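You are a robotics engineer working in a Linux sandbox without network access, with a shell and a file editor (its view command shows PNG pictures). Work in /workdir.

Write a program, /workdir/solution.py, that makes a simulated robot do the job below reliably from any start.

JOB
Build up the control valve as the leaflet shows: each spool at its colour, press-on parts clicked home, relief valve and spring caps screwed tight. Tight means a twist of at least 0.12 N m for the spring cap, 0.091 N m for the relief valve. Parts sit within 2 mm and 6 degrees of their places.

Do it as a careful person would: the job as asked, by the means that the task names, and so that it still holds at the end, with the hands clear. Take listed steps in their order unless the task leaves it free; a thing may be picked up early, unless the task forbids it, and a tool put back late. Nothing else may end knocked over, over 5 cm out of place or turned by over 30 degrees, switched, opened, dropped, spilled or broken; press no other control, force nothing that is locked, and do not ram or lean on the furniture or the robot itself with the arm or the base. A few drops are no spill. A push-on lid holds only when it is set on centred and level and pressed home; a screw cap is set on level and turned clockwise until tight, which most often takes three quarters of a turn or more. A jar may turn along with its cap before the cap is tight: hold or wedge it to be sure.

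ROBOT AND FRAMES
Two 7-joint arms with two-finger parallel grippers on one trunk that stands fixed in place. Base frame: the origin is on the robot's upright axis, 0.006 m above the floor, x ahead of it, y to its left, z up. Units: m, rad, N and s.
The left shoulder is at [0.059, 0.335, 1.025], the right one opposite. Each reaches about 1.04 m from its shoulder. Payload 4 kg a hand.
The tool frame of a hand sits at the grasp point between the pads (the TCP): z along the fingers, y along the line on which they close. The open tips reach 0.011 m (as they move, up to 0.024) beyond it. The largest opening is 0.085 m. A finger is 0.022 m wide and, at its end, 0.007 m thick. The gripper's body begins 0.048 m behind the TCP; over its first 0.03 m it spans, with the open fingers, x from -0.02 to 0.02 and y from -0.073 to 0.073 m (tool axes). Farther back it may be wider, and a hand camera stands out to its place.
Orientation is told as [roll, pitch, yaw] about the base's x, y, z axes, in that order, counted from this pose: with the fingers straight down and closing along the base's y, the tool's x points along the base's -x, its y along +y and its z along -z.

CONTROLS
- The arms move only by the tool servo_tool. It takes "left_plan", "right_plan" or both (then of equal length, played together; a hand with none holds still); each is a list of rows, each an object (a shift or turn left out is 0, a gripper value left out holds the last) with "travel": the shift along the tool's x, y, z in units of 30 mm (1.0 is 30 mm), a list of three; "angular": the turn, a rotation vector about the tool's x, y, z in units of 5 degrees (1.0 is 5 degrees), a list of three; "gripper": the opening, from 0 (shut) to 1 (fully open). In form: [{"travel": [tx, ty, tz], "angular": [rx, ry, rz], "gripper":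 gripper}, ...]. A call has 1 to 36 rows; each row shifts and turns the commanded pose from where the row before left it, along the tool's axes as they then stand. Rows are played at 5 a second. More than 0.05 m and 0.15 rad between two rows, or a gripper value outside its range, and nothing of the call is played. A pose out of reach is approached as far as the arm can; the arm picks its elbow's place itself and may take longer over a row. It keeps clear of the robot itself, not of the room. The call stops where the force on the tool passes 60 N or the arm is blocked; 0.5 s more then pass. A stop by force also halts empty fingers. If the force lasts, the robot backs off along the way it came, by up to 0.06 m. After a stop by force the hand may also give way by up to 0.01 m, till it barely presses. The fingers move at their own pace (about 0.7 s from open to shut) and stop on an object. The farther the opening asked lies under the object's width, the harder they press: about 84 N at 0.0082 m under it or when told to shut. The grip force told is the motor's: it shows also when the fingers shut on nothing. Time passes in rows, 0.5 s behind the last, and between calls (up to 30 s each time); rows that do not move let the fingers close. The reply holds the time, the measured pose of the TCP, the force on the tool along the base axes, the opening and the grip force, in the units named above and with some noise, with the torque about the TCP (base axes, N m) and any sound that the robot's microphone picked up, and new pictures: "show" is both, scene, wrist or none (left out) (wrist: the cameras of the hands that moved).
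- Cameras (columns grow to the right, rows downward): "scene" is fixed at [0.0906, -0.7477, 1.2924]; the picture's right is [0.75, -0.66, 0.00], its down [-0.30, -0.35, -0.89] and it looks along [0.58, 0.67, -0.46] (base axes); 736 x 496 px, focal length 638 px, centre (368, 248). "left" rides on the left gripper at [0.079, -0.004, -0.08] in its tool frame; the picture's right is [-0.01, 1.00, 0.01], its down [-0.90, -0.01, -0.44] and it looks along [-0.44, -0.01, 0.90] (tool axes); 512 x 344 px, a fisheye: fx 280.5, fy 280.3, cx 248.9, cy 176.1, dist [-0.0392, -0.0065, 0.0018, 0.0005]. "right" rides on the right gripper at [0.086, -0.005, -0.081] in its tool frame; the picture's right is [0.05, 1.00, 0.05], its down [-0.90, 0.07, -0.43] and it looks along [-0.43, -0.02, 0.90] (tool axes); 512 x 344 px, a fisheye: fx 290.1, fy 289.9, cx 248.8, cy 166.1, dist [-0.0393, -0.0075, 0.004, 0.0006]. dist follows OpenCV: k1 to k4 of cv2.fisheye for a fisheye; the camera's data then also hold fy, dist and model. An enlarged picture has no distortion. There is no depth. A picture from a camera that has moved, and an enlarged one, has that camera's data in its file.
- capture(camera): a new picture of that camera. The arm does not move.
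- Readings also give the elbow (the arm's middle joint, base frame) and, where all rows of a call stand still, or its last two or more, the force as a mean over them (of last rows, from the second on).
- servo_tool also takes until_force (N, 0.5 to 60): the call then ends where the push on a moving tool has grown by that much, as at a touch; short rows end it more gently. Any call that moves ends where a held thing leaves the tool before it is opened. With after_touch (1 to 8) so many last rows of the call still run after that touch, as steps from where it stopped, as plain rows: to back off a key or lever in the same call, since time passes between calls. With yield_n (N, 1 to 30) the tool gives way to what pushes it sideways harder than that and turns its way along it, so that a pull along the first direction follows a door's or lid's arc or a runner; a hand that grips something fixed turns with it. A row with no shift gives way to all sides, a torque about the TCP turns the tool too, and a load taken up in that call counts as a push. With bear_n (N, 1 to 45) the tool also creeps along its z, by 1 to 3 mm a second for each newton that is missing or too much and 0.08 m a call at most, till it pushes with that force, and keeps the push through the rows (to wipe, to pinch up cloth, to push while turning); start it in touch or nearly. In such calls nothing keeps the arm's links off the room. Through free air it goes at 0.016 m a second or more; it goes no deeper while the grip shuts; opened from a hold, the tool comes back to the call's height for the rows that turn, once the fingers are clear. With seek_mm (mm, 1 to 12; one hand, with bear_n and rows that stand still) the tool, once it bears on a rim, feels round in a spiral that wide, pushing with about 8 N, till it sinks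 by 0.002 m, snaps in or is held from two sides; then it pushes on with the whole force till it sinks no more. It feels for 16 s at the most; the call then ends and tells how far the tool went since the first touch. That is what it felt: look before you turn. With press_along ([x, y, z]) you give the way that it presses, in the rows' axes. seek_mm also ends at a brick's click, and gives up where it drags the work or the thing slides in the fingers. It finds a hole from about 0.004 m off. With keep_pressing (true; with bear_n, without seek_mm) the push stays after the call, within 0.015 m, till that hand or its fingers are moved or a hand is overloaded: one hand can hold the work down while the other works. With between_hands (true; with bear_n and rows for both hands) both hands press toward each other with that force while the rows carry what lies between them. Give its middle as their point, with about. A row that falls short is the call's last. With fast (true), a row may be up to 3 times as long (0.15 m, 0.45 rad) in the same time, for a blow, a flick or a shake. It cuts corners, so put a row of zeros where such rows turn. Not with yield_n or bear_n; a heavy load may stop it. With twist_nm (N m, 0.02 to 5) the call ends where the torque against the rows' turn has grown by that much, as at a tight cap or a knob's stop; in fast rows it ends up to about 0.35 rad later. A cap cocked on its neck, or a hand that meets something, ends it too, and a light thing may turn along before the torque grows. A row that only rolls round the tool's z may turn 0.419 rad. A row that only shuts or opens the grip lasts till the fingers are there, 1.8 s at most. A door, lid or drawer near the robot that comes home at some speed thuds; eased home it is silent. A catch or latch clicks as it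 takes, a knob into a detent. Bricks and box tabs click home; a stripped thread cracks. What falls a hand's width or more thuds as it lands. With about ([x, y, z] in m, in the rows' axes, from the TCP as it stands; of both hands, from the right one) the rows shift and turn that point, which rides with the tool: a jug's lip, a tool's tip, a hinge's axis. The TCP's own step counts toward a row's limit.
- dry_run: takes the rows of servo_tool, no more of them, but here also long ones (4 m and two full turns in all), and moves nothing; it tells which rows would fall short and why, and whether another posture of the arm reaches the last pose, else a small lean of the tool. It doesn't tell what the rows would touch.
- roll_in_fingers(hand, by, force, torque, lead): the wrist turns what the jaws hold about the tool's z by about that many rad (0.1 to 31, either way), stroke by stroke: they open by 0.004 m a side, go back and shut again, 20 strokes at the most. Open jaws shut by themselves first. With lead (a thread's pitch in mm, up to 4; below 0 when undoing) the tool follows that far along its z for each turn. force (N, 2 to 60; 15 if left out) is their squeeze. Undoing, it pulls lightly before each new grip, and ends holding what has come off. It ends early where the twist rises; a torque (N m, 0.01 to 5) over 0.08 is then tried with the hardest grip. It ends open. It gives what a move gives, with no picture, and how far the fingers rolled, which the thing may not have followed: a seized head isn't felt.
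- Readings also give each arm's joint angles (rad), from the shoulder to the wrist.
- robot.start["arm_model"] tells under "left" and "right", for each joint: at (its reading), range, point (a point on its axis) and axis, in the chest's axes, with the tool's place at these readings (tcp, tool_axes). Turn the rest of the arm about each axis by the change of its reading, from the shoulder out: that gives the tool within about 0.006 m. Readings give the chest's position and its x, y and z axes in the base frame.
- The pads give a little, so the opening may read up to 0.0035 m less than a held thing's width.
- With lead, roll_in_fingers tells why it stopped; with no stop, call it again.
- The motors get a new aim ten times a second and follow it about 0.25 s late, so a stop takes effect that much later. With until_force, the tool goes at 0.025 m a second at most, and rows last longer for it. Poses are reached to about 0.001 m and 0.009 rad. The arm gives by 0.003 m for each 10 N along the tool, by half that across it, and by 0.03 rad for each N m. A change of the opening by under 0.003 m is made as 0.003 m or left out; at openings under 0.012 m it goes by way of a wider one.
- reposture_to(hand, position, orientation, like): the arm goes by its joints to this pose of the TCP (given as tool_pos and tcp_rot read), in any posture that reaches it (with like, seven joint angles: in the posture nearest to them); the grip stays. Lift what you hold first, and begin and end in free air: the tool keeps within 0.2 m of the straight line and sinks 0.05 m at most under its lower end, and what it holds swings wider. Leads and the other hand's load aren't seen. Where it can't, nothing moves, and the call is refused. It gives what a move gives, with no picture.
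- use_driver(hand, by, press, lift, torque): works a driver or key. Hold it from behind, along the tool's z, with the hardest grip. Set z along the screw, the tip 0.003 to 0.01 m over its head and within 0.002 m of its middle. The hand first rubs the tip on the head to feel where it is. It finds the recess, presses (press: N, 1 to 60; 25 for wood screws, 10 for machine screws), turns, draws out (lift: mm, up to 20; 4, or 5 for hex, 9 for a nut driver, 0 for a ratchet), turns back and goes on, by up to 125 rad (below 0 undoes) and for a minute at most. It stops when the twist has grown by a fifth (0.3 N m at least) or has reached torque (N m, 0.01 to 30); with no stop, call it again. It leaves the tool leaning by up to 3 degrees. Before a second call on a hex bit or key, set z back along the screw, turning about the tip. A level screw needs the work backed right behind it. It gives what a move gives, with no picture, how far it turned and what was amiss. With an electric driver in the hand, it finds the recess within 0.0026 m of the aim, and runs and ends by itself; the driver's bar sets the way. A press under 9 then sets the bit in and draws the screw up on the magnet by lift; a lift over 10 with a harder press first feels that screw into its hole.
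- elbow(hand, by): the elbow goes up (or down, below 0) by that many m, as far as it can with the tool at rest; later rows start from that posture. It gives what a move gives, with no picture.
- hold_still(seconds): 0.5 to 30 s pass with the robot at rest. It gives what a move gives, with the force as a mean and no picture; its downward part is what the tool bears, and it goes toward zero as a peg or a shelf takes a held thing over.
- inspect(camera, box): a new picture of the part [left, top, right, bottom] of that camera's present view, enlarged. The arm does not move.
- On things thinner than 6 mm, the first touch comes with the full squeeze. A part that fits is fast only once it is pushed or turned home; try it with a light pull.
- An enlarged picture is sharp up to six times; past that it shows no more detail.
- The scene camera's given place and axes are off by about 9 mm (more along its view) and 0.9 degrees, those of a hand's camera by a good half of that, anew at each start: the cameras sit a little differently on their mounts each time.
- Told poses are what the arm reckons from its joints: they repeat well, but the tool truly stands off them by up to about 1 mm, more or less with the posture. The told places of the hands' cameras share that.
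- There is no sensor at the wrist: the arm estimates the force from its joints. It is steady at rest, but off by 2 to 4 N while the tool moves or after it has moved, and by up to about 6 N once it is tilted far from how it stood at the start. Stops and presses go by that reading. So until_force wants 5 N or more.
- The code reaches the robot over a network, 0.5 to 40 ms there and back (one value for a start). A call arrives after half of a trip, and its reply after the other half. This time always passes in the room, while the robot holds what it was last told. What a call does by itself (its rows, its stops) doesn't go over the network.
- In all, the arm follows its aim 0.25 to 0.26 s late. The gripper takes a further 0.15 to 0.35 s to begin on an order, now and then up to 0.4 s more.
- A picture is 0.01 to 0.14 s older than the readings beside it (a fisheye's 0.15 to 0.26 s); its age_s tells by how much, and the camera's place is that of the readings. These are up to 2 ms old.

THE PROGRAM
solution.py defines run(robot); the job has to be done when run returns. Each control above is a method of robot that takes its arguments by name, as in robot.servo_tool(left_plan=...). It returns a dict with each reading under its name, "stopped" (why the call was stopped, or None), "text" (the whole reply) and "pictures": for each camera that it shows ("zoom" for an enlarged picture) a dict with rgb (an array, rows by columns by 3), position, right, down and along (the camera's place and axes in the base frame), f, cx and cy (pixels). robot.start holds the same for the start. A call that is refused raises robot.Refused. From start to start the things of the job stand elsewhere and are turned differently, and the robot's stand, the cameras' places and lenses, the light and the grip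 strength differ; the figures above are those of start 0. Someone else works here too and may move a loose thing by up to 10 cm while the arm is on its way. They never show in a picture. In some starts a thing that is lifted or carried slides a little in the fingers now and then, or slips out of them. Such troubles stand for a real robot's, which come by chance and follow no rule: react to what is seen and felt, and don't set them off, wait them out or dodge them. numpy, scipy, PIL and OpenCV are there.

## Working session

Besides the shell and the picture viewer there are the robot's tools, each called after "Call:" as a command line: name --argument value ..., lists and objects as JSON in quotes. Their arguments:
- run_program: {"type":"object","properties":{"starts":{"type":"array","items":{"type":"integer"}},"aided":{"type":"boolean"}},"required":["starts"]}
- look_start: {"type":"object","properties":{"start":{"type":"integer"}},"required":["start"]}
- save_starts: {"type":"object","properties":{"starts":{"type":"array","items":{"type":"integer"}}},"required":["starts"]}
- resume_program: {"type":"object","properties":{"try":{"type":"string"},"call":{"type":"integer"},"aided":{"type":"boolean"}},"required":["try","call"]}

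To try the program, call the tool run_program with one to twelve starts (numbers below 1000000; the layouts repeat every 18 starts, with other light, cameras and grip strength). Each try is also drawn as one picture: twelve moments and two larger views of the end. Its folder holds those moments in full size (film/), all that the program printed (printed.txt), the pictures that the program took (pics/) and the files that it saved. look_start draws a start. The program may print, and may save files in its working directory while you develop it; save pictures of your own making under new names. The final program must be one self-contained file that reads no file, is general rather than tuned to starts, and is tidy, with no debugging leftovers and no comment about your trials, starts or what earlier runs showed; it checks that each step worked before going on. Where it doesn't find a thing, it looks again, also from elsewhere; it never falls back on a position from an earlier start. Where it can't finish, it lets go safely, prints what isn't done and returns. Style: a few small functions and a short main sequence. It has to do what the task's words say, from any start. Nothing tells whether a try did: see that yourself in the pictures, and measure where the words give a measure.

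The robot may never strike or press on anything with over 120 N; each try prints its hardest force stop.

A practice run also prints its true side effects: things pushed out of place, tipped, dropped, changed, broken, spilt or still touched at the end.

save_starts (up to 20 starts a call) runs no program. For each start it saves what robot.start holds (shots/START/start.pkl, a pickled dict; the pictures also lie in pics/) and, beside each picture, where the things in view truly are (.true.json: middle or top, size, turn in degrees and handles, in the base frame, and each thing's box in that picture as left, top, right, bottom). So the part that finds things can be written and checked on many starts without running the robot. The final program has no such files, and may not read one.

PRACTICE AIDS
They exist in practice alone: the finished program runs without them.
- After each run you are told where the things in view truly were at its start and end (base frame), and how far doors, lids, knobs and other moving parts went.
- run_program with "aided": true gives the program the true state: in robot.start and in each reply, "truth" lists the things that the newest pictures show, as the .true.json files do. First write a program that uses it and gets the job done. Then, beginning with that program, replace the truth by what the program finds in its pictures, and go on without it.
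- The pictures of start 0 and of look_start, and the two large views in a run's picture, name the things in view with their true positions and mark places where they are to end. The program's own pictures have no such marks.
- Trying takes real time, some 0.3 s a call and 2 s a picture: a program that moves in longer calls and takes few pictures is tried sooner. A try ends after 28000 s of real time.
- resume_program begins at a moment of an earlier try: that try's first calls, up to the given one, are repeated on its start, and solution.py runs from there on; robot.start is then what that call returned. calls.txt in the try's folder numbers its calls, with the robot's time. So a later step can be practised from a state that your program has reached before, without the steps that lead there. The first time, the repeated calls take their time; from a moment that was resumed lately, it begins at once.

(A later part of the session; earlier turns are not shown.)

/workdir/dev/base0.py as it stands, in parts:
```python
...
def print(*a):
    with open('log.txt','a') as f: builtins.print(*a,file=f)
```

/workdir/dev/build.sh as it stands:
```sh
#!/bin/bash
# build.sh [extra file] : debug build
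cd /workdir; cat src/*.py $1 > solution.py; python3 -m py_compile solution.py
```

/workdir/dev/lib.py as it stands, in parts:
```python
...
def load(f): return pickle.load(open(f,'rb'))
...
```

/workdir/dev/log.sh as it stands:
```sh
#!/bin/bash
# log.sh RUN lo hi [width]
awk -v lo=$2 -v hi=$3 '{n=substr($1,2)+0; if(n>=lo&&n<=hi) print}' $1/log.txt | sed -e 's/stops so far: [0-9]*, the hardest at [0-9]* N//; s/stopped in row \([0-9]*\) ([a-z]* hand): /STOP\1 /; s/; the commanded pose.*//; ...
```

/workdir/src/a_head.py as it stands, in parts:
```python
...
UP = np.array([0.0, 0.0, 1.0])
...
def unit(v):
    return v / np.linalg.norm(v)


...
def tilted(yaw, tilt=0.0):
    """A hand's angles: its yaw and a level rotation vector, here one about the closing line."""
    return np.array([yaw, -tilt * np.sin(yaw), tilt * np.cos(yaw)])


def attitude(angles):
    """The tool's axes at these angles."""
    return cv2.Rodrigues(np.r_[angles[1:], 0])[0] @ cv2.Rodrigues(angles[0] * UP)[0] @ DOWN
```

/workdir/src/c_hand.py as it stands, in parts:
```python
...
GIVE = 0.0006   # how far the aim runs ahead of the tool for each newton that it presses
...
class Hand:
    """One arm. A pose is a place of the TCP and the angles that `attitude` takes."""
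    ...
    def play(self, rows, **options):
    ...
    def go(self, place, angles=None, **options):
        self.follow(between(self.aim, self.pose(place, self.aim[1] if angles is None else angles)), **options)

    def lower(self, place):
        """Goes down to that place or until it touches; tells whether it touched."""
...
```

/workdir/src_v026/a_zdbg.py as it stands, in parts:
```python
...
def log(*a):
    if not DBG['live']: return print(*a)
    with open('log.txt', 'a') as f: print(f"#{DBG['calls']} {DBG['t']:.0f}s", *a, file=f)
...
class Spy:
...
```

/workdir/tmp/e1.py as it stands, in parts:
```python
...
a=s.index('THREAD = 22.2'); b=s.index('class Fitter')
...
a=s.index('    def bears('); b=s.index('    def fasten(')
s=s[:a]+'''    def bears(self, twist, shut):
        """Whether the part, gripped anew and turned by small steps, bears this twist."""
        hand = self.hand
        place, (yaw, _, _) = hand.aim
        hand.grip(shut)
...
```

```bash
cd /workdir; cat > dev/sum2.py <<'EOF'
import sys,re
for d in sys.argv[1:]:
    out=''; seat=''; k=0
    for l in open(d+'/log.txt'):
        m=re.match(r'#(\d+) (\d+)s (.*)',l)
        if not m: continue
        n,t,x=m.groups()
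        if x.startswith('====='): seat=x.split()[-1][:4]; k=0
        elif x.startswith('TROUBLE'): out+=f"\n  !!#{n} {x[8:]}: "
        elif x.startswith('set down'):
            v=float(x.split()[2])
            if not -3.5<v<2.5 or 'True' not in x: out+=f'{seat}#{n}:d{v}'+('' if 'True' in x else 'N')+' '
        elif x.startswith('felt'):
            v=float(x.split()[1])
            if abs(v)>0.75 or ('True' not in x and seat in('plug','seal','reta')): out+=f'{seat}#{n}:f{v}'+('c' if 'True' in x else '')+' '
        elif x.startswith('TIGHT'): out+='T'+x.split()[-1]+f'({tw}/{k}) '
        elif x.startswith('wring'): tw=x.split('twist ')[1].split()[0]; k+=1
        elif x.startswith('[press 8'): out+=f'SEEK({seat}#{n}) '
        elif x.startswith('make room'): out+='ROOM '
        elif x.startswith('VERIFY'):
            v=[a for a in x.split()[1:] if not a.startswith('999')]
            bad=[(i,a) for i,a in enumerate(x.split()[1:]) if not a.startswith('999') and ('!' in a or abs(float(a))>1.2)]
            if v: out+=f'V{len(v)}{bad[:4] or ""} '
        elif x.startswith('NOTE'): out+=f'<#{n} '+x[5:60]+'> '
        elif 'crack' in x or 'heard: pop' in x or ('thud' in x and 'HEARD' in x): out+=f"HEARD#{n}:"+x.split('heard:')[1][:6]+' '
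        if 'passed its limit' in x and 'HEARD' not in x: out+=f'FORCE#{n} '
    print('##',d.split('/')[-1],out,f'END {t}s')
EOF
python3 dev/sum2.py runs/028_*
```

```text
## 028_start54 T22.2(0.70/2) SEEK(cap#163) ROOM SEEK(spoo#255) T22.3(0.43/5) T22.2(0.57/2) T22.2(0.62/2) V19[(14, '0.0!'), (16, '-0.2!'), (18, '-0.2!')]  END 1326s
## 028_start55 T22.6(0.38/2) T22.8(0.55/2) 
  !!#430 spring cap it slipped out of the fingers: T22.5(0.40/3) T22.8(0.43/2) V16  END 1322s
## 028_start56 
  !!#79 port plug the fingers did not close on it: T21.6(0.68/2) SEEK(spoo#265) SEEK(spoo#280) T21.6(0.66/1) T21.6(0.80/2) T21.6(0.47/1) V16  END 1418s
## 028_start58 T22.3(0.56/1) SEEK(spoo#272) reta#331:f1.3c reta#338:f0.4 T22.2(0.55/2) T22.4(0.79/3) T22.3(0.44/1) cap#550:f-0.8 V16  END 1256s
## 028_start59 
  !!#74 port plug no hand can take it there: 
  !!#97 port plug no hand can take it there: 
  !!#120 port plug no hand can take it there: 
  !!#143 port plug no hand can take it there: 
  !!#166 port plug no hand can take it there: 
  !!#189 port plug no hand can take it there: V16[(1, '-96.6!'), (2, '-29.7!'), (3, '-119.4!'), (4, '-105.3!')]  END 485s
## 028_start60 T19.7(0.48/1) SEEK(cap#156) cap#157:d-1.6N SEEK(spoo#238) T19.5(0.45/10) T19.7(0.52/1) T19.8(0.49/3) V16  END 1230s
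## 028_start61 T20.4(0.52/1) 
  !!#205 seal the fingers did not close on it: T20.3(0.49/5) T20.3(0.46/2) cap#538:d2.5 T20.3(0.95/3) V16  END 1273s
## 028_start62 T18.0(0.41/1) HEARD#186: thud seal#198:f-9.9 seal#205:f-10.1 
  !!#205 seal it is not home: seal#232:f-9.9 seal#239:f-9.9 
  !!#239 seal it is not home: seal#266:f-9.8 seal#273:f-9.9 
  !!#273 seal it is not home: seal#300:f-9.6 seal#307:f-9.5 
  !!#307 seal it is not home: seal#334:f-10.0 seal#341:f-9.9 
  !!#341 seal it is not home: seal#368:f-10.0 seal#375:f-9.8 
  !!#375 seal it is not home: V16[(5, '0.2!'), (6, '0.2!'), (7, '-20.0!'), (8, '-20.0!')]  END 803s
## 028_start64 T20.3(0.53/3) 
  !!#166 seal the fingers did not close on it: 
  !!#333 retainer it slipped out of the fingers: T20.0(0.57/3) cap#492:d3.0 T20.1(0.69/2) T20.0(0.50/3) V16  END 1306s
## 028_start65 T18.8(0.45/1) SEEK(spoo#228) 
  !!#231 yellow spool the right arm was stopped on its way: T18.9(0.68/2) T18.8(1.02/2) 
  !!#500 spring cap it slipped out of the fingers: T18.5(1.05/11) V19[(15, '-0.2!'), (16, '-0.1!'), (18, '-0.1!')]  END 1329s
## 028_start66 T16.1(0.53/2) spoo#228:d3.1 T16.1(0.98/2) cap#417:d2.6 T16.1(0.71/2) T16.1(0.62/1) V16  END 1090s
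## 028_start71 T21.5(0.53/2) valv#147:f-0.9 HEARD#329: pop HEARD#329: pop HEARD#331: pop HEARD#348: pop HEARD#348: pop HEARD#367: pop HEARD#367: pop T21.5(0.51/1) T21.5(0.46/2) T21.5(0.41/2) V16  END 1275s
```

```bash
cd /workdir; dev/log.sh runs/028_start71 322 331 200 | grep -v "MOVE\|in hand";  dev/log.sh runs/028_start71 342 349 200 | grep -v "MOVE\|in hand"; echo; dev/log.sh runs/028_start62 183 198 220; echo; dev/log.sh runs/028_start65 224 234 250
```

```text
#322 677s foot off [-0.6562 -0.1821 -20.4309]
#323 678s [lower 0.9117] r p=[0.5595 -0.1174 0.9211] a=[4.714 -0.002 -0.003] F=[-1.4 -2. 0.3] Tz=0.01 w=0.0212 gf=21.6 STOP6 force
#323 678s set down 0.4 True
#327 684s [lower 0.9231] r p=[0.5599 -0.117 0.9309] a=[4.714 0. -0.002] F=[-1.5 -0.9 -0.1] Tz=0.0 w=0.0 gf=42.2 STOP5 force
#328 686s [press 15 None] r p=[0.56 -0.1171 0.9307] a=[4.714 0.004 -0.005] F=[-3.3 -2.3 13.9] Tz=-0.03 w=0.0 gf=46.8
#329 688s [HEARD] r p=[0.5601 -0.1169 0.9305] a=[4.714 0.003 -0.009] F=[-6.1 -4. 25.1] Tz=-0.03 w=0.0 gf=46.6 heard: pop
#329 688s [press 25 None] r p=[0.5601 -0.1169 0.9305] a=[4.714 0.003 -0.009] F=[-6.1 -4. 25.1] Tz=-0.03 w=0.0 gf=46.6 heard: pop
#330 691s [HEARD] r p=[0.56 -0.1169 0.9296] a=[4.714 0. -0.01 ] F=[-9.1 -7. 36.1] Tz=-0.03 w=0.0 gf=46.8 heard: snap, snap
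#330 691s [press 35 None] r p=[0.56 -0.1169 0.9296] a=[4.714 0. -0.01 ] F=[-9.1 -7. 36.1] Tz=-0.03 w=0.0 gf=46.8 heard: snap, snap
#330 691s felt 0.5 clicked True
#330 691s ===== retainer
#331 695s [HEARD] r p=[0.4722 -0.4581 0.9438] a=[3.927 0. -0. ] F=[-0.7 -0.4 -0.3] Tz=-0.07 w=0.0367 gf=0.0 heard: pop
#342 712s [lower 0.9110] r p=[0.5541 -0.0563 0.9204] a=[3.927 0.005 -0.001] F=[-0.4 -0.8 0. ] Tz=0.01 w=0.0208 gf=20.9 STOP6 force
#342 712s set down 0.4 True
#346 718s [lower 0.9231] r p=[0.555 -0.0564 0.9309] a=[3.927 -0.003 0.003] F=[-0.5 -1.7 0. ] Tz=0.2 w=0.0 gf=47.0 STOP5 force
#347 720s [press 15 None] r p=[0.5551 -0.0563 0.9307] a=[3.927 -0.003 -0.003] F=[-4. -4.1 14.7] Tz=0.18 w=0.0 gf=47.4
#348 722s [HEARD] r p=[0.5551 -0.0562 0.9305] a=[3.927 -0.001 -0.006] F=[-5.9 -5.4 24.9] Tz=0.14 w=0.0 gf=46.8 heard: pop
#348 722s [press 25 None] r p=[0.5551 -0.0562 0.9305] a=[3.927 -0.001 -0.006] F=[-5.9 -5.4 24.9] Tz=0.14 w=0.0 gf=46.8 heard: pop
#349 725s [HEARD] r p=[0.5548 -0.0564 0.9296] a=[3.925 -0.001 -0.008] F=[-7.8 -6.8 34.3] Tz=0.08 w=0.0 gf=46.3 heard: snap
#349 725s [press 35 None] r p=[0.5548 -0.0564 0.9296] a=[3.925 -0.001 -0.008] F=[-7.8 -6.8 34.3] Tz=0.08 w=0.0 gf=46.3 heard: snap
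#349 725s felt 0.5 clicked True
#349 725s ===== retainer

#183 383s [lower 0.7626] r p=[0.5189 0.2193 0.762 ] a=[3.929 0.059 -0.064] F=[-0.6 0.8 1.4] Tz=-0.08 w=0.0412 gf=0.1
#184 384s [gripped 0.0247 off [0.6725 0. -0.5452]] r p=[0.5189 0.2193 0.7622] a=[3.929 0.06 -0.066] F=[-0.4 0.6 1.6] Tz=-0.08 w=0.0221 gf=1.2
#185 384s gripped in hand [0.6192 -1.3247 0.05 ] 0.3 w 0.0221 ('spool seal', [0.521, 0.221, 0.739], [0.734, 0.744], 0, 70.0) [0.5207 0.221 0.7391]
#186 388s [HEARD] r p=[0.6146 -0.1046 0.9023] a=[3.932 0.066 -0.061] F=[0.9 0.6 0.4] Tz=-0.02 w=0.0207 gf=0.0 heard: thud
#188 389s carried in hand [0.3613 -1.7659 0.0322] 0.11 w 0.0207 ('port plug', [0.578, -0.127, 0.847], [0.835, 0.859], 0, 98.0) [0.6168 -0.1028 0.8695]
#189 391s foot off [-0.0009 0.1209 -13.6537]
#190 393s [lower 0.8700] r p=[0.6154 -0.105 0.8767] a=[3.931 0.064 -0.061] F=[0.8 -0.4 2.8] Tz=0.09 w=0.0207 gf=0.1 STOP5 force
#190 393s set down -2.3 True
#194 399s [lower 0.8719] r p=[0.6172 -0.1031 0.8715] a=[3.93 -0.001 -0.001] F=[1.5 0.5 1.6] Tz=0.16 w=0.0 gf=19.8
#195 401s [press 15 None] r p=[0.6172 -0.1026 0.8681] a=[3.93 0.001 -0.008] F=[-1.3 -1.7 14. ] Tz=0.15 w=0.0 gf=19.2
#196 403s [press 25 None] r p=[0.6171 -0.1026 0.8681] a=[3.93 0.001 -0.011] F=[-5.2 -3.5 25.5] Tz=0.15 w=0.0 gf=19.2
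#197 405s [press 35 None] r p=[0.6171 -0.1026 0.868 ] a=[3.932 0.004 -0.013] F=[-8.1 -5.1 34.3] Tz=0.19 w=0.0 gf=19.0
#198 407s [press 45 None] r p=[0.6171 -0.1026 0.868 ] a=[3.932 0.004 -0.016] F=[-11.9 -6.9 44.6] Tz=0.19 w=0.0 gf=19.1
#198 407s felt -9.9 clicked False

#225 468s carried in hand [-0.5112 -0.5312 -0.1376] 0.33 w 0.0128 ('red-collared spool', [0.629, -0.155, 0.94], [0.87, 1.01], 0, 164.0) [0.6284 -0.156 0.9399]
#226 470s foot off [0.0699 -0.0662 -110.8348]
#227 471s [lower 0.8872] r p=[0.6239 -0.1585 0.991 ] a=[3.929 0.184 -0.183] F=[1.4 1.5 1.7] Tz=0.43 w=0.0128 gf=54.0 STOP5 force
#228 480s [press 8 4] r p=[0.6218 -0.1594 0.9107] a=[3.915 0.226 -0.245] F=[0.5 0. 0.8] Tz=0.36 w=0.0124 gf=54.0 went: [-0.002, -0.0008, -0.0801]
#229 482s [lower 0.8872] r p=[0.6228 -0.1589 0.8949] a=[3.913 0.226 -0.245] F=[1.2 3.2 3.1] Tz=0.16 w=0.0124 gf=53.1 STOP5 force
#229 482s set down -1.3 True
#230 483s ===== yellow spool
#230 483s MOVE spool left cost 0.8 lean 10 hc 0.0 | [0.574 0.333 0.808] ax [0. 0. 1.] yaw 2.09 tilt 10 c 0.2 fall 0 open 16 | [0.621 -0.094 0.828] ax [0. 0. 1.] yaw 2.36 tilt 10 c 0.6 fall 0 open 16
#231 490s [follow miss 48.0] r p=[0.3468 -0.6024 1.0172] a=[4.673 0.055 -0.06 ] F=[0.6 2.6 2.3] Tz=0.41 w=0.0288 gf=0.0
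#231 490s TROUBLE yellow spool the right arm was stopped on its way
```

```bash
cd /workdir; dev/log.sh runs/028_start56 74 80 220| grep -v "MOVE"; echo; dev/log.sh runs/028_start61 200 205 200| grep -v "MOVE"; echo;  dev/log.sh runs/028_start64 161 166 200| grep -v "MOVE"; echo; dev/log.sh runs/028_start60 153 163 250| grep -v "MOVE"; echo;  dev/log.sh runs/028_start58 324 338 170| grep -v "MOVE"
```

```text
#75 172s identify [0.5711 -0.1922] 1 | port plug 1 0.80 | port plug -1 0.69 | port plug 0 0.51
#75 172s seen [-1. -0.625 0. ] [0. 0. 1.] ('port plug', [0.57, -0.193, 0.744], [0.732, 0.756], 0, -103.0)
#77 177s [lower 0.7705] r p=[0.5695 -0.193 0.7696] a=[2.883 -0.001 -0.004] F=[-1.6 -2. 2.9] Tz=-0.04 w=0.0308 gf=0.1
#78 178s [gripped 0.0144 off [0.4707 -0. -0.9448]] r p=[0.5696 -0.193 0.7697] a=[2.883 -0.001 -0.004] F=[-1.7 -2.1 2.9] Tz=-0.05 w=0.0108 gf=0.1
#79 180s TROUBLE port plug the fingers did not close on it

#201 418s identify [0.4475 0.0279] 1 | seal 1 0.77 | seal 0 0.49
#201 418s seen [-0.125 1. 0. ] [0. 0. 1.] ('spool seal', [0.448, 0.028, 0.735], [0.731, 0.74], 0, 32.0)
#203 423s [lower 0.7590] r p=[0.4463 0.0294 0.7589] a=[5.498 -0.066 -0.06 ] F=[-0.3 -1.2 1.1] Tz=-0.04 w=0.0381 gf=0.0
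#204 424s [gripped 0.0221 off [0.7481 0. -0.1319]] r p=[0.4465 0.0298 0.7593] a=[5.498 -0.063 -0.063] F=[-0.2 -1.2 2.7] Tz=-0.01 w=0.0167 gf=5.2
#205 425s TROUBLE seal the fingers did not close on it

#162 353s identify [0.3486 0.1678] 1 | seal 1 0.77 | seal 0 0.37
#162 353s seen [0.125 0.125 0. ] [0. 0. 1.] ('spool seal', [0.349, 0.167, 0.751], [0.746, 0.756], 0, 40.0)
#164 358s [lower 0.7735] r p=[0.3476 0.1678 0.7741] a=[4.716 -0. 0.002] F=[-0.5 -0.7 -0.2] Tz=-0.17 w=0.0388 gf=0.1
#165 359s [gripped 0.0229 off [0.0706 0. 0.5772]] r p=[0.3476 0.1681 0.773 ] a=[4.716 -0. 0.002] F=[-0.4 -0.2 -0.1] Tz=-0.08 w=0.0188 gf=0.0
#166 360s TROUBLE seal the fingers did not close on it

#153 330s carried in hand [0.3744 0.2487 0.0334] 0.37 w 0.0168 ('tamper cap', [0.651, 0.0, 0.883], [0.874, 0.893], 0, -15.0) [0.6507 -0.0001 0.8843]
#154 331s foot off [-0.3852 -0.1891 -27.6463]
#155 333s [lower 0.8679] l p=[0.6488 -0.0003 0.8896] a=[3.14 -0. -0.088] F=[-0.3 -0.5 0. ] Tz=0.16 w=0.0168 gf=14.4 STOP6 force
#156 350s [press 8 4] l p=[0.6473 0.0004 0.8754] a=[3.13 -0.02 -0.107] F=[10.1 -9.7 5.8] Tz=0.13 w=0.0168 gf=12.9 went: [-0.0014, 0.0007, -0.0025]
#157 351s [lower 0.8679] l p=[0.6472 0.0004 0.8753] a=[3.13 -0.022 -0.11 ] F=[7.9 -8.6 10.2] Tz=0.12 w=0.0168 gf=13.5
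#157 351s set down -1.6 False
#159 355s [follow miss 9.5] l p=[0.6455 0.006 0.9048] a=[3.136 -0.007 0.004] F=[-0.6 0.4 0.6] Tz=0.17 w=0.0 gf=53.8
#161 358s [lower 0.8831] l p=[0.6507 0.0004 0.8904] a=[3.137 0.002 0.002] F=[0.1 -0.4 1.6] Tz=0.12 w=0.0 gf=56.7 STOP5 force
#162 360s [press 15 None] l p=[0.6511 0.0002 0.8899] a=[3.134 -0.002 -0.003] F=[-4.2 2. 15.2] Tz=0.11 w=0.0 gf=57.1
#163 362s [press 25 None] l p=[0.6511 0.0003 0.8895] a=[3.134 -0.004 -0.005] F=[-7.5 3.8 24. ] Tz=0.13 w=0.0 gf=57.2

#325 682s carried in hand [0.6172 -0.2632 -0.0538] 0.35 w 0.0211 ('spring retainer', [0.572, -0.093, 0.919], [0.913, 0.926], 0, -61.0) [0.572 -0.093 0.9194]
#326 683s foot off [0.5884 0.102 -20.7432]
#327 685s [lower 0.9115] r p=[0.5734 -0.0909 0.9215] a=[3.93 -0.062 0.061] F=[0.2 0.8 1.5] Tz=0.21 w=0.0211 gf=19.3 STOP6 force
#327 685s set down 1.0 True
#331 691s [HEARD] r p=[0.5723 -0.0932 0.9293] a=[3.93 0.001 0.001] F=[0.8 -0.3 -0.7] Tz=0.16 w=0.0 gf=39.3 heard: snap STOP5 force
#331 691s [lower 0.9220] r p=[0.5723 -0.0932 0.9293] a=[3.93 0.001 0.001] F=[0.8 -0.3 -0.7] Tz=0.16 w=0.0 gf=39.3 heard: snap STOP5 force
#331 691s felt 1.3 clicked True
#334 696s [lower 0.9220] r p=[0.5725 -0.0929 0.9287] a=[3.93 0.001 0.001] F=[0.2 0.4 0.5] Tz=0.13 w=0.0 gf=39.8 STOP5 force
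#335 698s [press 15 None] r p=[0.5727 -0.0928 0.9286] a=[3.928 0. -0.003] F=[-3.1 -1.5 14.9] Tz=0.1 w=0.0 gf=42.4
#336 700s [press 25 None] r p=[0.5726 -0.0927 0.9286] a=[3.929 -0.002 -0.005] F=[-5.3 -2.8 23.8] Tz=0.08 w=0.0 gf=42.7
#337 702s [press 35 None] r p=[0.5726 -0.0927 0.9285] a=[3.929 0. -0.007] F=[-8.3 -5. 34.7] Tz=0.11 w=0.0 gf=42.5
#338 704s [press 45 None] r p=[0.5726 -0.0927 0.9284] a=[3.929 -0.001 -0.011] F=[-11.5 -6.6 45. ] Tz=0.11 w=0.0 gf=43.0
#338 704s felt 0.4 clicked False
#338 704s ===== retainer
```

```bash
cd /workdir; grep -H "heard:.*pop" runs/*/log.txt runs/*/printed.txt | grep -v HEARD | cut -c1-210 | head -12; dev/log.sh runs/028_start71 160 228 140 | grep "press\|felt\|=====\|HEARD" | grep -v HEARD; dev/log.sh runs/028_start71 365 372 170 | grep -v MOVE; grep VERIFY runs/028_start71/log.txt
```

```text
runs/015_start4/log.txt:#68 378s [touch] l p=[ 0.5813 -0.033   0.9865] a=[ 1.447  0.007 -0.03 ] F=[ 4.4  0.  -1.5] Tz=-0.2 w=0.0136 gf=37.1 heard: pop stopped in row 8 (left hand): the force on the tool changed
runs/028_start71/log.txt:#329 688s [press 25 None] r p=[ 0.5601 -0.1169  0.9305] a=[ 4.714  0.003 -0.009] F=[-6.1 -4.  25.1] Tz=-0.03 w=0.0 gf=46.6 heard: pop
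runs/028_start71/log.txt:#348 722s [press 25 None] r p=[ 0.5551 -0.0562  0.9305] a=[ 3.927 -0.001 -0.006] F=[-5.9 -5.4 24.9] Tz=0.14 w=0.0 gf=46.8 heard: pop
runs/028_start71/log.txt:#367 756s [press 25 None] r p=[0.5492 0.0056 0.9304] a=[ 3.665  0.004 -0.008] F=[-6.4 -5.2 24.9] Tz=-0.03 w=0.0 gf=47.1 heard: pop
#169 371s [press 15 None] l p=[0.5436 0.066 0.9089] a=[1.574 -0.005 -0.003] F=[-1.4 2.5 15.2] Tz=-0.01 w=0.0 gf=46.6
#170 373s [press 25 None] l p=[0.5436 0.066 0.9087] a=[1.573 -0.007 -0.007] F=[-4.5 4.2 24.7] Tz=0.0 w=0.0 gf=46.7
#171 375s [press 35 None] l p=[0.543 0.0661 0.9075] a=[1.574 -0.007 -0.007] F=[-9.6 5.6 35.1] Tz=0.04 w=0.0 gf=46.4 heard: snap
#171 375s felt -0.5 clicked True
#171 375s ===== seal
#189 411s felt 0.4 clicked True
#189 411s ===== seal
#207 446s felt 0.7 clicked True
#207 446s ===== seal
#225 480s felt 0.5 clicked True
#225 480s ===== red spool
#365 752s [lower 0.9231] r p=[0.5494 0.0053 0.9308] a=[3.665 0. -0. ] F=[-1.7 -1.3 -0.1] Tz=0.01 w=0.0 gf=45.3 STOP5 force
#366 754s [press 15 None] r p=[0.5493 0.0055 0.9306] a=[3.663 0.002 -0.004] F=[-5.2 -4.3 15.4] Tz=0.0 w=0.0 gf=46.6
#367 756s [HEARD] r p=[0.5492 0.0056 0.9304] a=[3.665 0.004 -0.008] F=[-6.4 -5.2 24.9] Tz=-0.03 w=0.0 gf=47.1 heard: pop
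#367 756s [press 25 None] r p=[0.5492 0.0056 0.9304] a=[3.665 0.004 -0.008] F=[-6.4 -5.2 24.9] Tz=-0.03 w=0.0 gf=47.1 heard: pop
#368 758s [HEARD] r p=[0.5493 0.0057 0.9296] a=[3.665 0.003 -0.006] F=[-9.9 -7.4 35.2] Tz=0.0 w=0.0 gf=47.2 heard: snap
#368 758s [press 35 None] r p=[0.5493 0.0057 0.9296] a=[3.665 0.003 -0.006] F=[-9.9 -7.4 35.2] Tz=0.0 w=0.0 gf=47.2 heard: snap
#368 758s felt 0.5 clicked True
#368 758s ===== spring cap
#369 765s [follow miss 3.6] r p=[0.6306 -0.3335 0.9426] a=[4.004 0.271 -0.235] F=[-2.7 0.4 -1.5] Tz=-0.24 w=0.0552 gf=0.2
#371 768s identify [0.6461 -0.3146] 1 | spring cap 0 0.79 | spring cap 0 0.61 | spring cap 1 0.36
#371 768s seen [-0.5 0.5 0. ] [-0.6535 -0.757 0. ] ('red-collared spool', [0.559, -0.117, 0.831], [0.762, 0.901], 0, -91.0)
#568 1275s VERIFY 0.6 0.6 -0.2 0.6 0.8 0.8 0.8 -0.2 -0.2 -0.2 0.5 0.5 0.5 0.3 0.3 0.3 999.0! 999.0! 999.0!
```

```bash
cd /workdir; dev/log.sh runs/028_start71 180 189 170 | grep -v "MOVE\|in hand"; dev/log.sh runs/015_start4 55 75 190 | grep -v "in hand" | head -24; ls runs/028_start71 | grep -v "^c0\|^s0"; python3 - <<'EOF'
import pickle,glob
fs=sorted(glob.glob('/workdir/runs/028_start71/c0*.pkl'))
last=None
for f in fs:
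    T=pickle.load(open(f,'rb'))['truth'] or []
    s=[(t['centre'],t['foot_top_z'],t['tilt'],t['yaw']) for t in T if t['name']=='spool seal' and abs(t['centre'][1]+0.1175)<0.005 and t['centre'][2]>0.8]
    if s and s!=last: print(f[-9:],s); last=s
print(T[0])
EOF
```

```text
#184 403s foot off [0.1638 0.2965 -15.4111]
#185 405s [lower 0.8752] r p=[0.5591 -0.1156 0.8816] a=[4.976 -0.089 -0.02 ] F=[-1.1 -0.6 1.4] Tz=-0.02 w=0.0239 gf=22.5 STOP5 force
#185 405s set down -2.6 True
#189 411s [HEARD] r p=[0.5604 -0.1169 0.883 ] a=[4.977 0. -0. ] F=[-1.3 -0.9 0.5] Tz=0.18 w=0.0 gf=46.5 heard: snap STOP5 force
#189 411s [lower 0.8766] r p=[0.5604 -0.1169 0.883 ] a=[4.977 0. -0. ] F=[-1.3 -0.9 0.5] Tz=0.18 w=0.0 gf=46.5 heard: snap STOP5 force
#189 411s felt 0.4 clicked True
#189 411s ===== seal
#55 362s [follow miss 10.0] l p=[0.5868 0.0323 0.9602] a=[1.456 0. 0. ] F=[0.3 0.5 -0.8] Tz=0.0 w=0.0299 gf=0.0
#57 363s T red-collared spool [0.587, 0.032, 0.829] [0.757, 0.9] 0 7.0
#57 363s T yellow-collared spool [0.673, 0.335, 0.808] [0.737, 0.879] 0 116.0
#57 363s T blue-collared spool [0.671, 0.281, 0.808] [0.737, 0.879] 0 -20.0
#61 369s [gripped] l p=[0.6733 0.335 0.8763] a=[1.456 0. 0. ] F=[1.1 1.2 0.7] Tz=0.05 w=0.0128 gf=36.6
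#62 371s [lifted] l p=[0.6731 0.3349 0.9998] a=[1.456 0. 0.002] F=[-0.7 1.2 -2. ] Tz=0.01 w=0.0128 gf=36.6
#63 371s T red-collared spool [0.587, 0.032, 0.829] [0.757, 0.9] 0 7.0
#63 371s T yellow-collared spool [0.673, 0.335, 0.932] [0.86, 1.003] 0 116.0
#63 371s T blue-collared spool [0.671, 0.281, 0.808] [0.737, 0.879] 0 -21.0
#65 375s [follow miss 8.9] l p=[0.5857 -0.0286 1.001 ] a=[1.44 -0.005 -0.035] F=[7.8 1.8 -2.4] Tz=-0.56 w=0.0133 gf=36.6
#66 376s [above] l p=[0.5808 -0.0302 1.0003] a=[1.45 0.002 -0.01 ] F=[9.3 1.7 -3.3] Tz=-0.46 w=0.0148 gf=37.2
#67 376s T red-collared spool [0.586, 0.032, 0.829] [0.757, 0.9] 1 5.0
#67 376s T yellow-collared spool [0.59, -0.005, 0.939] [0.871, 1.008] 33 119.0
#67 376s T blue-collared spool [0.671, 0.282, 0.808] [0.737, 0.879] 0 -19.0
#67 376s zero at 0.9964360697088481
#68 378s [touch] l p=[0.5813 -0.033 0.9865] a=[1.447 0.007 -0.03 ] F=[4.4 0. -1.5] Tz=-0.2 w=0.0136 gf=37.1 heard: pop STOP8 force
#69 378s T red-collared spool [0.586, 0.032, 0.829] [0.757, 0.9] 1 5.0
#69 378s T yellow-collared spool [0.59, -0.008, 0.926] [0.858, 0.994] 34 117.0
#69 378s T blue-collared spool [0.671, 0.282, 0.808] [0.737, 0.879] 0 -19.0
#70 387s [press 15 3] l p=[0.5988 -0.0389 0.906 ] a=[1.481 -0.049 0.119] F=[3.9 1.2 2.8] Tz=-0.11 w=0.0128 gf=36.4 went: [0.0177, -0.0045, -0.0792] heard: snap
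#71 387s T red-collared spool [0.586, 0.033, 0.829] [0.757, 0.9] 0 10.0
#71 387s T yellow-collared spool [0.6, 0.009, 0.876] [0.849, 0.902] 78 60.0
#71 387s T blue-collared spool [0.671, 0.282, 0.808] [0.737, 0.879] 0 -19.0
#73 390s [follow miss 37.1] l p=[0.6039 -0.0412 0.9474] a=[1.493 -0.046 0.122] F=[1.7 0.4 0. ] Tz=-0.03 w=0.0299 gf=0.1 left hand out of reach, approached as far as the arm can: row 2 (row 2
bench0.pkl
calls.txt
film
film.png
log.txt
pics
printed.txt
solution.py
c0183.pkl [([0.56, -0.118, 0.876], [0.871, 0.882], 1, -30.0)]
c0194.pkl [([0.559, -0.118, 0.854], [0.848, 0.859], 0, -27.0)]
{'name': 'blue-collared spool', 'centre': [0.549, 0.005, 0.831], 'size': [0.022, 0.022, 0.14], 'yaw': -179.0, 'tilt': 0, 'foot_top_z': [0.762, 0.901]}
```

```bash
cd /workdir; cat > tmp/x_pop.py <<'EOF'


def run(robot):
    robot = Spy(robot)
    hand = Hand(robot, "right")
    def pr(tag): print(tag, hand.place, hand.angles.round(3), hand.force, hand.reply.get('heard'), hand.reply['stopped'] and 'STOP')
    pr('start')
    inward = unit((hand.shoulder - hand.place) * [1, 1, 0])
    p0, a0 = hand.aim
    def press(force, k):
        hand.play([{}] * 8, bear_n=force, press_along=list(unit(k * inward - UP) @ hand.axes)); pr(f'press {force} k={k} lat {hand.force @ inward:.1f}')
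    for f in (15, 25, 35):
        press(f, 0.15)
    for k in (0.1, 0.2, 0.3):
        hand.aim = hand.place - UP * GIVE * hand.force[2], a0
        hand.go(p0 + 0.02 * UP, a0); pr('up'); hand.go(p0 + 0.01 * UP, a0); hand.lower(p0 - 0.006 * UP); pr('touch')
        for f in (15, 25, 35):
            press(f, k)
    hand.aim = hand.place - UP * GIVE * hand.force[2], a0
    hand.go(p0 + 0.03 * UP, a0); pr('up')
EOF
dev/build.sh tmp/x_pop.py; python3 - <<'EOF'
import re,glob,numpy as np
R=[]
for f in glob.glob('/workdir/runs/02[68]_*/log.txt'):
    for l in open(f):
        m=re.search(r'\[press (25|35) None\] (.) p=\[(.*?)\] a=\[(.*?)\] F=\[(.*?)\]',l)
        if m and 'heard' not in l:
            p,a,F=[np.array(x.split(),float) for x in m.groups()[2:]]; s=np.array([0.06,0.33 if m[2]=='l' else -0.33,1.025]); o=(s-p)[:2]; d=np.linalg.norm(o); o/=d
            R.append((d,p[2],F[:2]@o/F[2],(F[0]*o[1]-F[1]*o[0])/F[2]*(1 if m[2]=='l' else -1)))
R=np.array(R)
for lo in np.arange(0.45,0.8,0.04):
    r=R[(R[:,0]>lo)&(R[:,0]<lo+0.04)]
    if len(r): print(round(lo,2),len(r),r.mean(0).round(2),r.std(0).round(2))
EOF
```

```text
0.49 3 [0.51 0.88 0.27 0.  ] [0.01 0.01 0.01 0.04]
0.53 12 [0.55 0.9  0.26 0.03] [0.01 0.02 0.06 0.02]
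0.57 41 [0.6  0.88 0.31 0.01] [0.01 0.02 0.07 0.04]
0.61 15 [0.63 0.9  0.29 0.01] [0.01 0.02 0.08 0.04]
0.65 6 [0.67 0.89 0.3  0.01] [0.01 0.02 0.04 0.04]
0.69 1 [0.7  0.87 0.3  0.03] [0. 0. 0. 0.]
```

Call:
resume_program --try "028_start71" --call 327

```text
start 71: the program ran to its end; ended at 728 s after 26 calls; force stops 0; side effects: none; picture: runs/029_start71/film.png
truly, at the start (base frame, m): blue-collared spool middle [0.52, 0.263, 0.811], turned -179.0 degrees; centring spring middle [0.445, 0.095, 0.751], turned -16.0 degrees; yellow-collared spool middle [0.577, 0.174, 0.811], turned 64.0 degrees; centring spring middle [0.38, -0.266, 0.751], turned -158.0 degrees; red-collared spool middle [0.549, 0.219, 0.811], turned -106.0 degrees; centring spring middle [0.423, -0.181, 0.751], turned 94.0 degrees; port plug middle [0.53, 0.419, 0.75], turned 43.0 degrees; port plug middle [0.512, -0.369, 0.75], turned -174.0 degrees; relief valve middle [0.605, 0.129, 0.816], turned 36.0 degrees; tamper cap middle [0.372, 0.061, 0.748], turned -151.0 degrees; spool seal middle [0.454, 0.139, 0.743], turned -30.0 degrees; spool seal middle [0.523, -0.192, 0.743], turned -6.0 degrees; spool seal middle [0.423, -0.05, 0.743], turned -74.0 degrees; spring retainer middle [0.471, -0.458, 0.744], turned 149.0 degrees; spring retainer middle [0.753, -0.33, 0.744], turned -167.0 degrees; spring retainer middle [0.37, 0.187, 0.744], turned -136.0 degrees
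truly, at the end (base frame, m): blue-collared spool middle [0.549, 0.005, 0.832], turned -179.0 degrees; centring spring middle [0.554, -0.057, 0.879], turned -91.0 degrees; yellow-collared spool middle [0.554, -0.057, 0.832], turned 64.0 degrees; centring spring middle [0.549, 0.004, 0.879], turned -158.0 degrees; red-collared spool middle [0.559, -0.117, 0.832], turned -91.0 degrees; centring spring middle [0.559, -0.118, 0.879], turned 93.0 degrees; port plug middle [0.511, 0.032, 0.852], turned 43.0 degrees; port plug middle [0.522, -0.09, 0.852], turned 126.0 degrees; relief valve middle [0.543, 0.066, 0.846], turned -144.0 degrees; tamper cap middle [0.543, 0.066, 0.874], turned -151.0 degrees; spool seal middle [0.559, -0.118, 0.854], turned -27.0 degrees; spool seal middle [0.549, 0.005, 0.854], turned 38.0 degrees; spool seal middle [0.554, -0.056, 0.854], turned -43.0 degrees; spring retainer middle [0.471, -0.458, 0.744], turned 149.0 degrees; spring retainer middle [0.753, -0.33, 0.744], turned -167.0 degrees; spring retainer middle [0.559, -0.117, 0.899], turned -136.0 degrees
start [ 0.5599 -0.1168  0.9309] [ 4.714  0.    -0.002] [-1.5 -0.9 -0.1] None STOP
press 15 k=0.15 lat 3.3 [ 0.5597 -0.1168  0.9307] [ 4.714  0.    -0.013] [-2.6 -2.3 15.2] None None
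press 25 k=0.15 lat 4.9 [ 0.5596 -0.1167  0.9305] [ 4.712  0.002 -0.019] [-3.8 -3.5 27.2] None None
press 35 k=0.15 lat 4.0 [ 0.5592 -0.117   0.9297] [ 4.712  0.002 -0.026] [-2.9 -3.3 36.4] snap None
up [ 0.5589 -0.1169  0.9504] [ 4.714  0.    -0.007] [-0.6  0.2 -0.9] None None
touch [ 0.5593 -0.1178  0.9298] [ 4.712 -0.    -0.005] [-1.5 -1.2  0.2] None STOP
press 15 k=0.1 lat 4.1 [ 0.5593 -0.1176  0.9297] [ 4.712  0.002 -0.016] [-3.  -3.3 16.3] None None
press 25 k=0.1 lat 6.6 [ 0.5594 -0.1175  0.9297] [ 4.712 -0.    -0.017] [-5.2 -4.7 26. ] None None
press 35 k=0.1 lat 5.8 [ 0.5592 -0.1174  0.9297] [ 4.71   0.001 -0.026] [-4.3 -4.7 35.3] None None
up [ 0.5579 -0.1174  0.9499] [ 4.711 -0.    -0.005] [ 0.5 -0.4 -0.6] None None
touch [ 0.5581 -0.1177  0.9296] [ 4.719  0.    -0.003] [-0.8 -2.2  0.1] None STOP
press 15 k=0.2 lat 3.8 [ 0.5579 -0.1176  0.9295] [ 4.719  0.    -0.014] [-2.6 -3.6 16.9] None None
press 25 k=0.2 lat 3.1 [ 0.5576 -0.1177  0.9295] [ 4.717  0.002 -0.021] [-1.7 -4.  26.1] None None
press 35 k=0.2 lat 4.1 [ 0.5575 -0.1176  0.9294] [ 4.717  0.002 -0.028] [-2.3 -5.  36.7] None None
up [ 0.5603 -0.1171  0.9512] [ 4.717 -0.003 -0.   ] [-1.5 -0.9 -1.5] None None
touch [ 0.5602 -0.1172  0.9297] [ 4.709  0.004 -0.005] [-2.8 -2.3  5.8] None None
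press 15 k=0.3 lat 4.2 [ 0.5601 -0.1172  0.9296] [ 4.709  0.004 -0.012] [-3.2 -3.1 16.8] None None
press 25 k=0.3 lat 2.2 [ 0.5598 -0.1174  0.9295] [ 4.707  0.007 -0.023] [-1.1 -3.1 27.2] None None
press 35 k=0.3 lat 2.7 [ 0.5597 -0.1174  0.9294] [ 4.707  0.007 -0.032] [-1.3 -3.9 38.4] None None
up [ 0.5594 -0.1172  0.9609] [4.714 0.002 0.003] [-1.1 -1.4 -0.1] None None
```

```bash
cd /workdir; cat > tmp/x_pop2.py <<'EOF'


def run(robot):
    robot = Spy(robot)
    hand = Hand(robot, "right")
    def pr(tag): print(tag, hand.place, hand.angles.round(3), hand.force, hand.reply.get('heard'), hand.reply['stopped'] and 'STOP')
    pr('start')
    inward = unit((hand.shoulder - hand.place) * [1, 1, 0])
    p0, a0 = hand.place, tilted(hand.angles[0])
    def press(force, k):
        hand.play([{}] * 8, bear_n=force, press_along=list(unit(k * inward - UP) @ attitude(a0))); pr(f'press {force} k={k} lat {hand.force @ inward:.1f}')
    for k in (0.25, 0.25):
        hand.aim = hand.place - UP * GIVE * hand.force[2], a0
        hand.go(p0 + 0.015 * UP, a0); pr('up'); hand.lower(p0 - 0.006 * UP); pr('touch')
        for f in (15, 25, 35):
            press(f, k)
    hand.aim = hand.place - UP * GIVE * hand.force[2], a0
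    hand.go(p0 + 0.03 * UP, a0); pr('up')
EOF
dev/build.sh tmp/x_pop2.py
```

```text
(no output)
```

Call:
resume_program --try "028_start71" --call 349

```text
start 71: the program ran to its end; ended at 748 s after 14 calls; force stops 0; side effects: none; picture: runs/030_start71/film.png
truly, at the start (base frame, m): blue-collared spool middle [0.52, 0.263, 0.811], turned -179.0 degrees; centring spring middle [0.445, 0.095, 0.751], turned -16.0 degrees; yellow-collared spool middle [0.577, 0.174, 0.811], turned 64.0 degrees; centring spring middle [0.38, -0.266, 0.751], turned -158.0 degrees; red-collared spool middle [0.549, 0.219, 0.811], turned -106.0 degrees; centring spring middle [0.423, -0.181, 0.751], turned 94.0 degrees; port plug middle [0.53, 0.419, 0.75], turned 43.0 degrees; port plug middle [0.512, -0.369, 0.75], turned -174.0 degrees; relief valve middle [0.605, 0.129, 0.816], turned 36.0 degrees; tamper cap middle [0.372, 0.061, 0.748], turned -151.0 degrees; spool seal middle [0.454, 0.139, 0.743], turned -30.0 degrees; spool seal middle [0.523, -0.192, 0.743], turned -6.0 degrees; spool seal middle [0.423, -0.05, 0.743], turned -74.0 degrees; spring retainer middle [0.471, -0.458, 0.744], turned 149.0 degrees; spring retainer middle [0.753, -0.33, 0.744], turned -167.0 degrees; spring retainer middle [0.37, 0.187, 0.744], turned -136.0 degrees
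truly, at the end (base frame, m): blue-collared spool middle [0.549, 0.005, 0.832], turned -179.0 degrees; centring spring middle [0.554, -0.057, 0.879], turned -92.0 degrees; yellow-collared spool middle [0.554, -0.056, 0.832], turned 62.0 degrees; centring spring middle [0.549, 0.004, 0.879], turned -158.0 degrees; red-collared spool middle [0.559, -0.117, 0.831], turned -91.0 degrees; centring spring middle [0.559, -0.118, 0.879], turned 93.0 degrees; port plug middle [0.511, 0.032, 0.852], turned 43.0 degrees; port plug middle [0.522, -0.09, 0.852], turned 126.0 degrees; relief valve middle [0.543, 0.066, 0.846], turned -144.0 degrees; tamper cap middle [0.543, 0.066, 0.874], turned -151.0 degrees; spool seal middle [0.559, -0.118, 0.854], turned -27.0 degrees; spool seal middle [0.549, 0.005, 0.854], turned 38.0 degrees; spool seal middle [0.554, -0.056, 0.854], turned -44.0 degrees; spring retainer middle [0.554, -0.056, 0.899], turned 148.0 degrees; spring retainer middle [0.753, -0.33, 0.744], turned -167.0 degrees; spring retainer middle [0.559, -0.117, 0.899], turned -136.0 degrees
start [ 0.5548 -0.0563  0.9294] [ 3.925 -0.001 -0.008] [-7.8 -6.8 34.3] snap None
up [ 0.5543 -0.0567  0.9415] [ 3.927  0.    -0.   ] [-1.6 -1.  -0.5] None None
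touch [ 0.5545 -0.0567  0.9297] [ 3.927 -0.001  0.001] [-1.7 -0.9 -0.2] snap STOP
press 15 k=0.25 lat 1.0 [ 0.5541 -0.0568  0.9297] [ 3.927  0.003 -0.01 ] [ 0.  -2.  15.1] None None
press 25 k=0.25 lat 0.3 [ 0.554  -0.0569  0.9297] [ 3.925  0.005 -0.018] [ 0.6 -1.7 26.5] None None
press 35 k=0.25 lat 0.1 [ 0.5539 -0.0569  0.9296] [ 3.925  0.006 -0.023] [ 1.1 -2.1 36.4] None None
up [ 0.5538 -0.0569  0.9439] [3.925 0.002 0.001] [ 0.3 -1.  -1. ] None None
touch [ 0.5545 -0.0569  0.9296] [3.925 0.002 0.001] [-0.2 -2.6  0.7] None STOP
press 15 k=0.25 lat 1.7 [ 0.5542 -0.057   0.9296] [ 3.926 -0.001 -0.011] [-0.8 -2.  15.9] None None
press 25 k=0.25 lat 1.9 [ 0.554  -0.057   0.9295] [ 3.925 -0.    -0.017] [-0.7 -2.6 25.9] None None
press 35 k=0.25 lat 1.6 [ 0.5536 -0.057   0.9295] [ 3.923  0.001 -0.023] [ 0.  -3.3 35.9] None None
up [ 0.5543 -0.056   0.9587] [ 3.924  0.001 -0.002] [-0.6 -1.5 -0.4] None None
```

```bash
cd /workdir; python3 - <<'EOF'
import re,glob,numpy as np,collections
R=collections.defaultdict(list)
for f in sorted(glob.glob('/workdir/runs/02[68]_*/log.txt')):
    cur=None
    for l in open(f):
        m=re.search(r'MOVE (.*?) (left|right)',l)
        if m: kind=m[1]
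        m=re.search(r'\[gripped ([\d.]+) .* w=([\d.]+) gf=([\d.]+)',l)
        if m: cur=[float(m[1]),(float(m[2])-float(m[1]))*1000,float(m[3])]; first=True
        m=re.search(r'\[lower.* w=([\d.]+) gf=([\d.]+)',l)
        if m and cur: R[kind].append(cur[1:]+[(float(m[1])-cur[0])*1000,float(m[2])]); cur=None
np.set_printoptions(precision=1,suppress=True,linewidth=200)
for k,v in R.items():
    v=np.array(v); print(k,len(v)); 
    for i,n in enumerate(['dw grip','gf grip','dw end','gf end']): print('   ',n,np.percentile(v[:,i],[0,5,25,50,75,95]))
EOF
python3 - <<'EOF'
import pickle,glob
for d,name,lo,hi in (('028_start56','port plug',70,110),('028_start64','spool seal',160,195),('028_start61','spool seal',200,232)):
    last=None
    for f in sorted(glob.glob(f'/workdir/runs/{d}/c0*.pkl')):
        if lo<=int(f[-8:-4])<=hi:
            for t in pickle.load(open(f,'rb'))['truth'] or []:
                k=(tuple(t['centre']),t['tilt'],t['yaw'])
                last=last or set()
                if t['name']==name and k not in last: print(d,f[-9:],k); last.add(k)
EOF
```

```text
port plug 36
    dw grip [-3.6 -0.3 -0.2 -0.1  0.   0.2]
    gf grip [ 0.1 15.  16.9 18.6 21.4 26.4]
    dw end [-0.5 -0.3 -0.2 -0.1  0.   0.2]
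    gf end [ 0.1 15.7 17.6 18.6 21.1 26.1]
relief valve 18
    dw grip [-1.7 -1.7  0.   0.8  1.5  1.9]
    gf grip [15.1 17.  25.  31.4 39.6 49. ]
    dw end [-1.7 -1.7 -1.5  0.8  1.5  4.2]
    gf end [ 0.   9.8 18.9 26.8 38.  49.4]
tamper cap 17
    dw grip [-0.5 -0.4 -0.3 -0.2 -0.1  0.1]
    gf grip [14.5 15.5 17.5 20.  24.5 26.8]
    dw end [-0.5 -0.4 -0.3 -0.2 -0.1  0.1]
    gf end [14.4 15.8 17.6 20.2 24.  28.3]
seal 54
    dw grip [-5.4 -4.8 -3.6 -3.1 -3.  -2.6]
    gf grip [0.  1.4 2.1 2.7 3.3 4.9]
    dw end [-4.  -0.7 -0.3 -0.2  0.1  6. ]
    gf end [ 0.   0.1 14.9 18.6 21.4 26.5]
spool 48
    dw grip [-0.3 -0.3 -0.1  0.   0.3  0.4]
    gf grip [27.4 28.5 39.5 46.9 56.  68.5]
    dw end [-0.3 -0.3 -0.1  0.   0.3  0.4]
    gf end [27.1 27.9 39.3 47.4 56.4 68.3]
spring 48
    dw grip [-0.9 -0.8 -0.5  0.1  0.4  0.6]
    gf grip [14.1 16.  17.9 20.1 25.4 30.4]
    dw end [-1.1 -0.9 -0.6  0.   0.4  0.6]
    gf end [14.2 16.  18.3 19.9 25.3 29.4]
retainer 49
    dw grip [-0.4 -0.3 -0.2 -0.1  0.   0.2]
    gf grip [15.4 15.8 17.1 19.  22.  26.1]
    dw end [-0.4 -0.3 -0.2 -0.1  0.   0.2]
    gf end [ 0.1 15.5 17.4 18.9 22.8 26.1]
spring cap 82
    dw grip [-0.9 -0.8 -0.6 -0.2  0.1  0.3]
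    gf grip [24.4 25.9 44.  50.7 65.2 70.5]
    dw end [-0.9 -0.9 -0.7 -0.2  0.1  0.3]
    gf end [ 0.  24.9 42.  50.2 64.9 70.4]
028_start56 c0075.pkl ((0.587, 0.017, 0.845), 0, -71.0)
028_start56 c0075.pkl ((0.57, -0.193, 0.744), 0, -103.0)
028_start56 c0083.pkl ((0.539, -0.236, 0.744), 0, -111.0)
028_start56 c0109.pkl ((0.558, 0.134, 0.866), 0, 159.0)
028_start64 c0162.pkl ((0.349, 0.167, 0.751), 0, 40.0)
028_start64 c0162.pkl ((0.731, -0.335, 0.751), 0, -62.0)
028_start64 c0162.pkl ((0.798, -0.318, 0.751), 0, 174.0)
028_start64 c0170.pkl ((0.366, 0.089, 0.751), 0, 36.0)
028_start61 c0201.pkl ((0.537, -0.07, 0.834), 0, -74.0)
028_start61 c0201.pkl ((0.448, 0.028, 0.735), 0, 32.0)
028_start61 c0201.pkl ((0.525, -0.123, 0.834), 0, 85.0)
028_start61 c0209.pkl ((0.448, 0.028, 0.735), 0, 31.0)
028_start61 c0232.pkl ((0.448, 0.028, 0.735), 0, 30.0)
```

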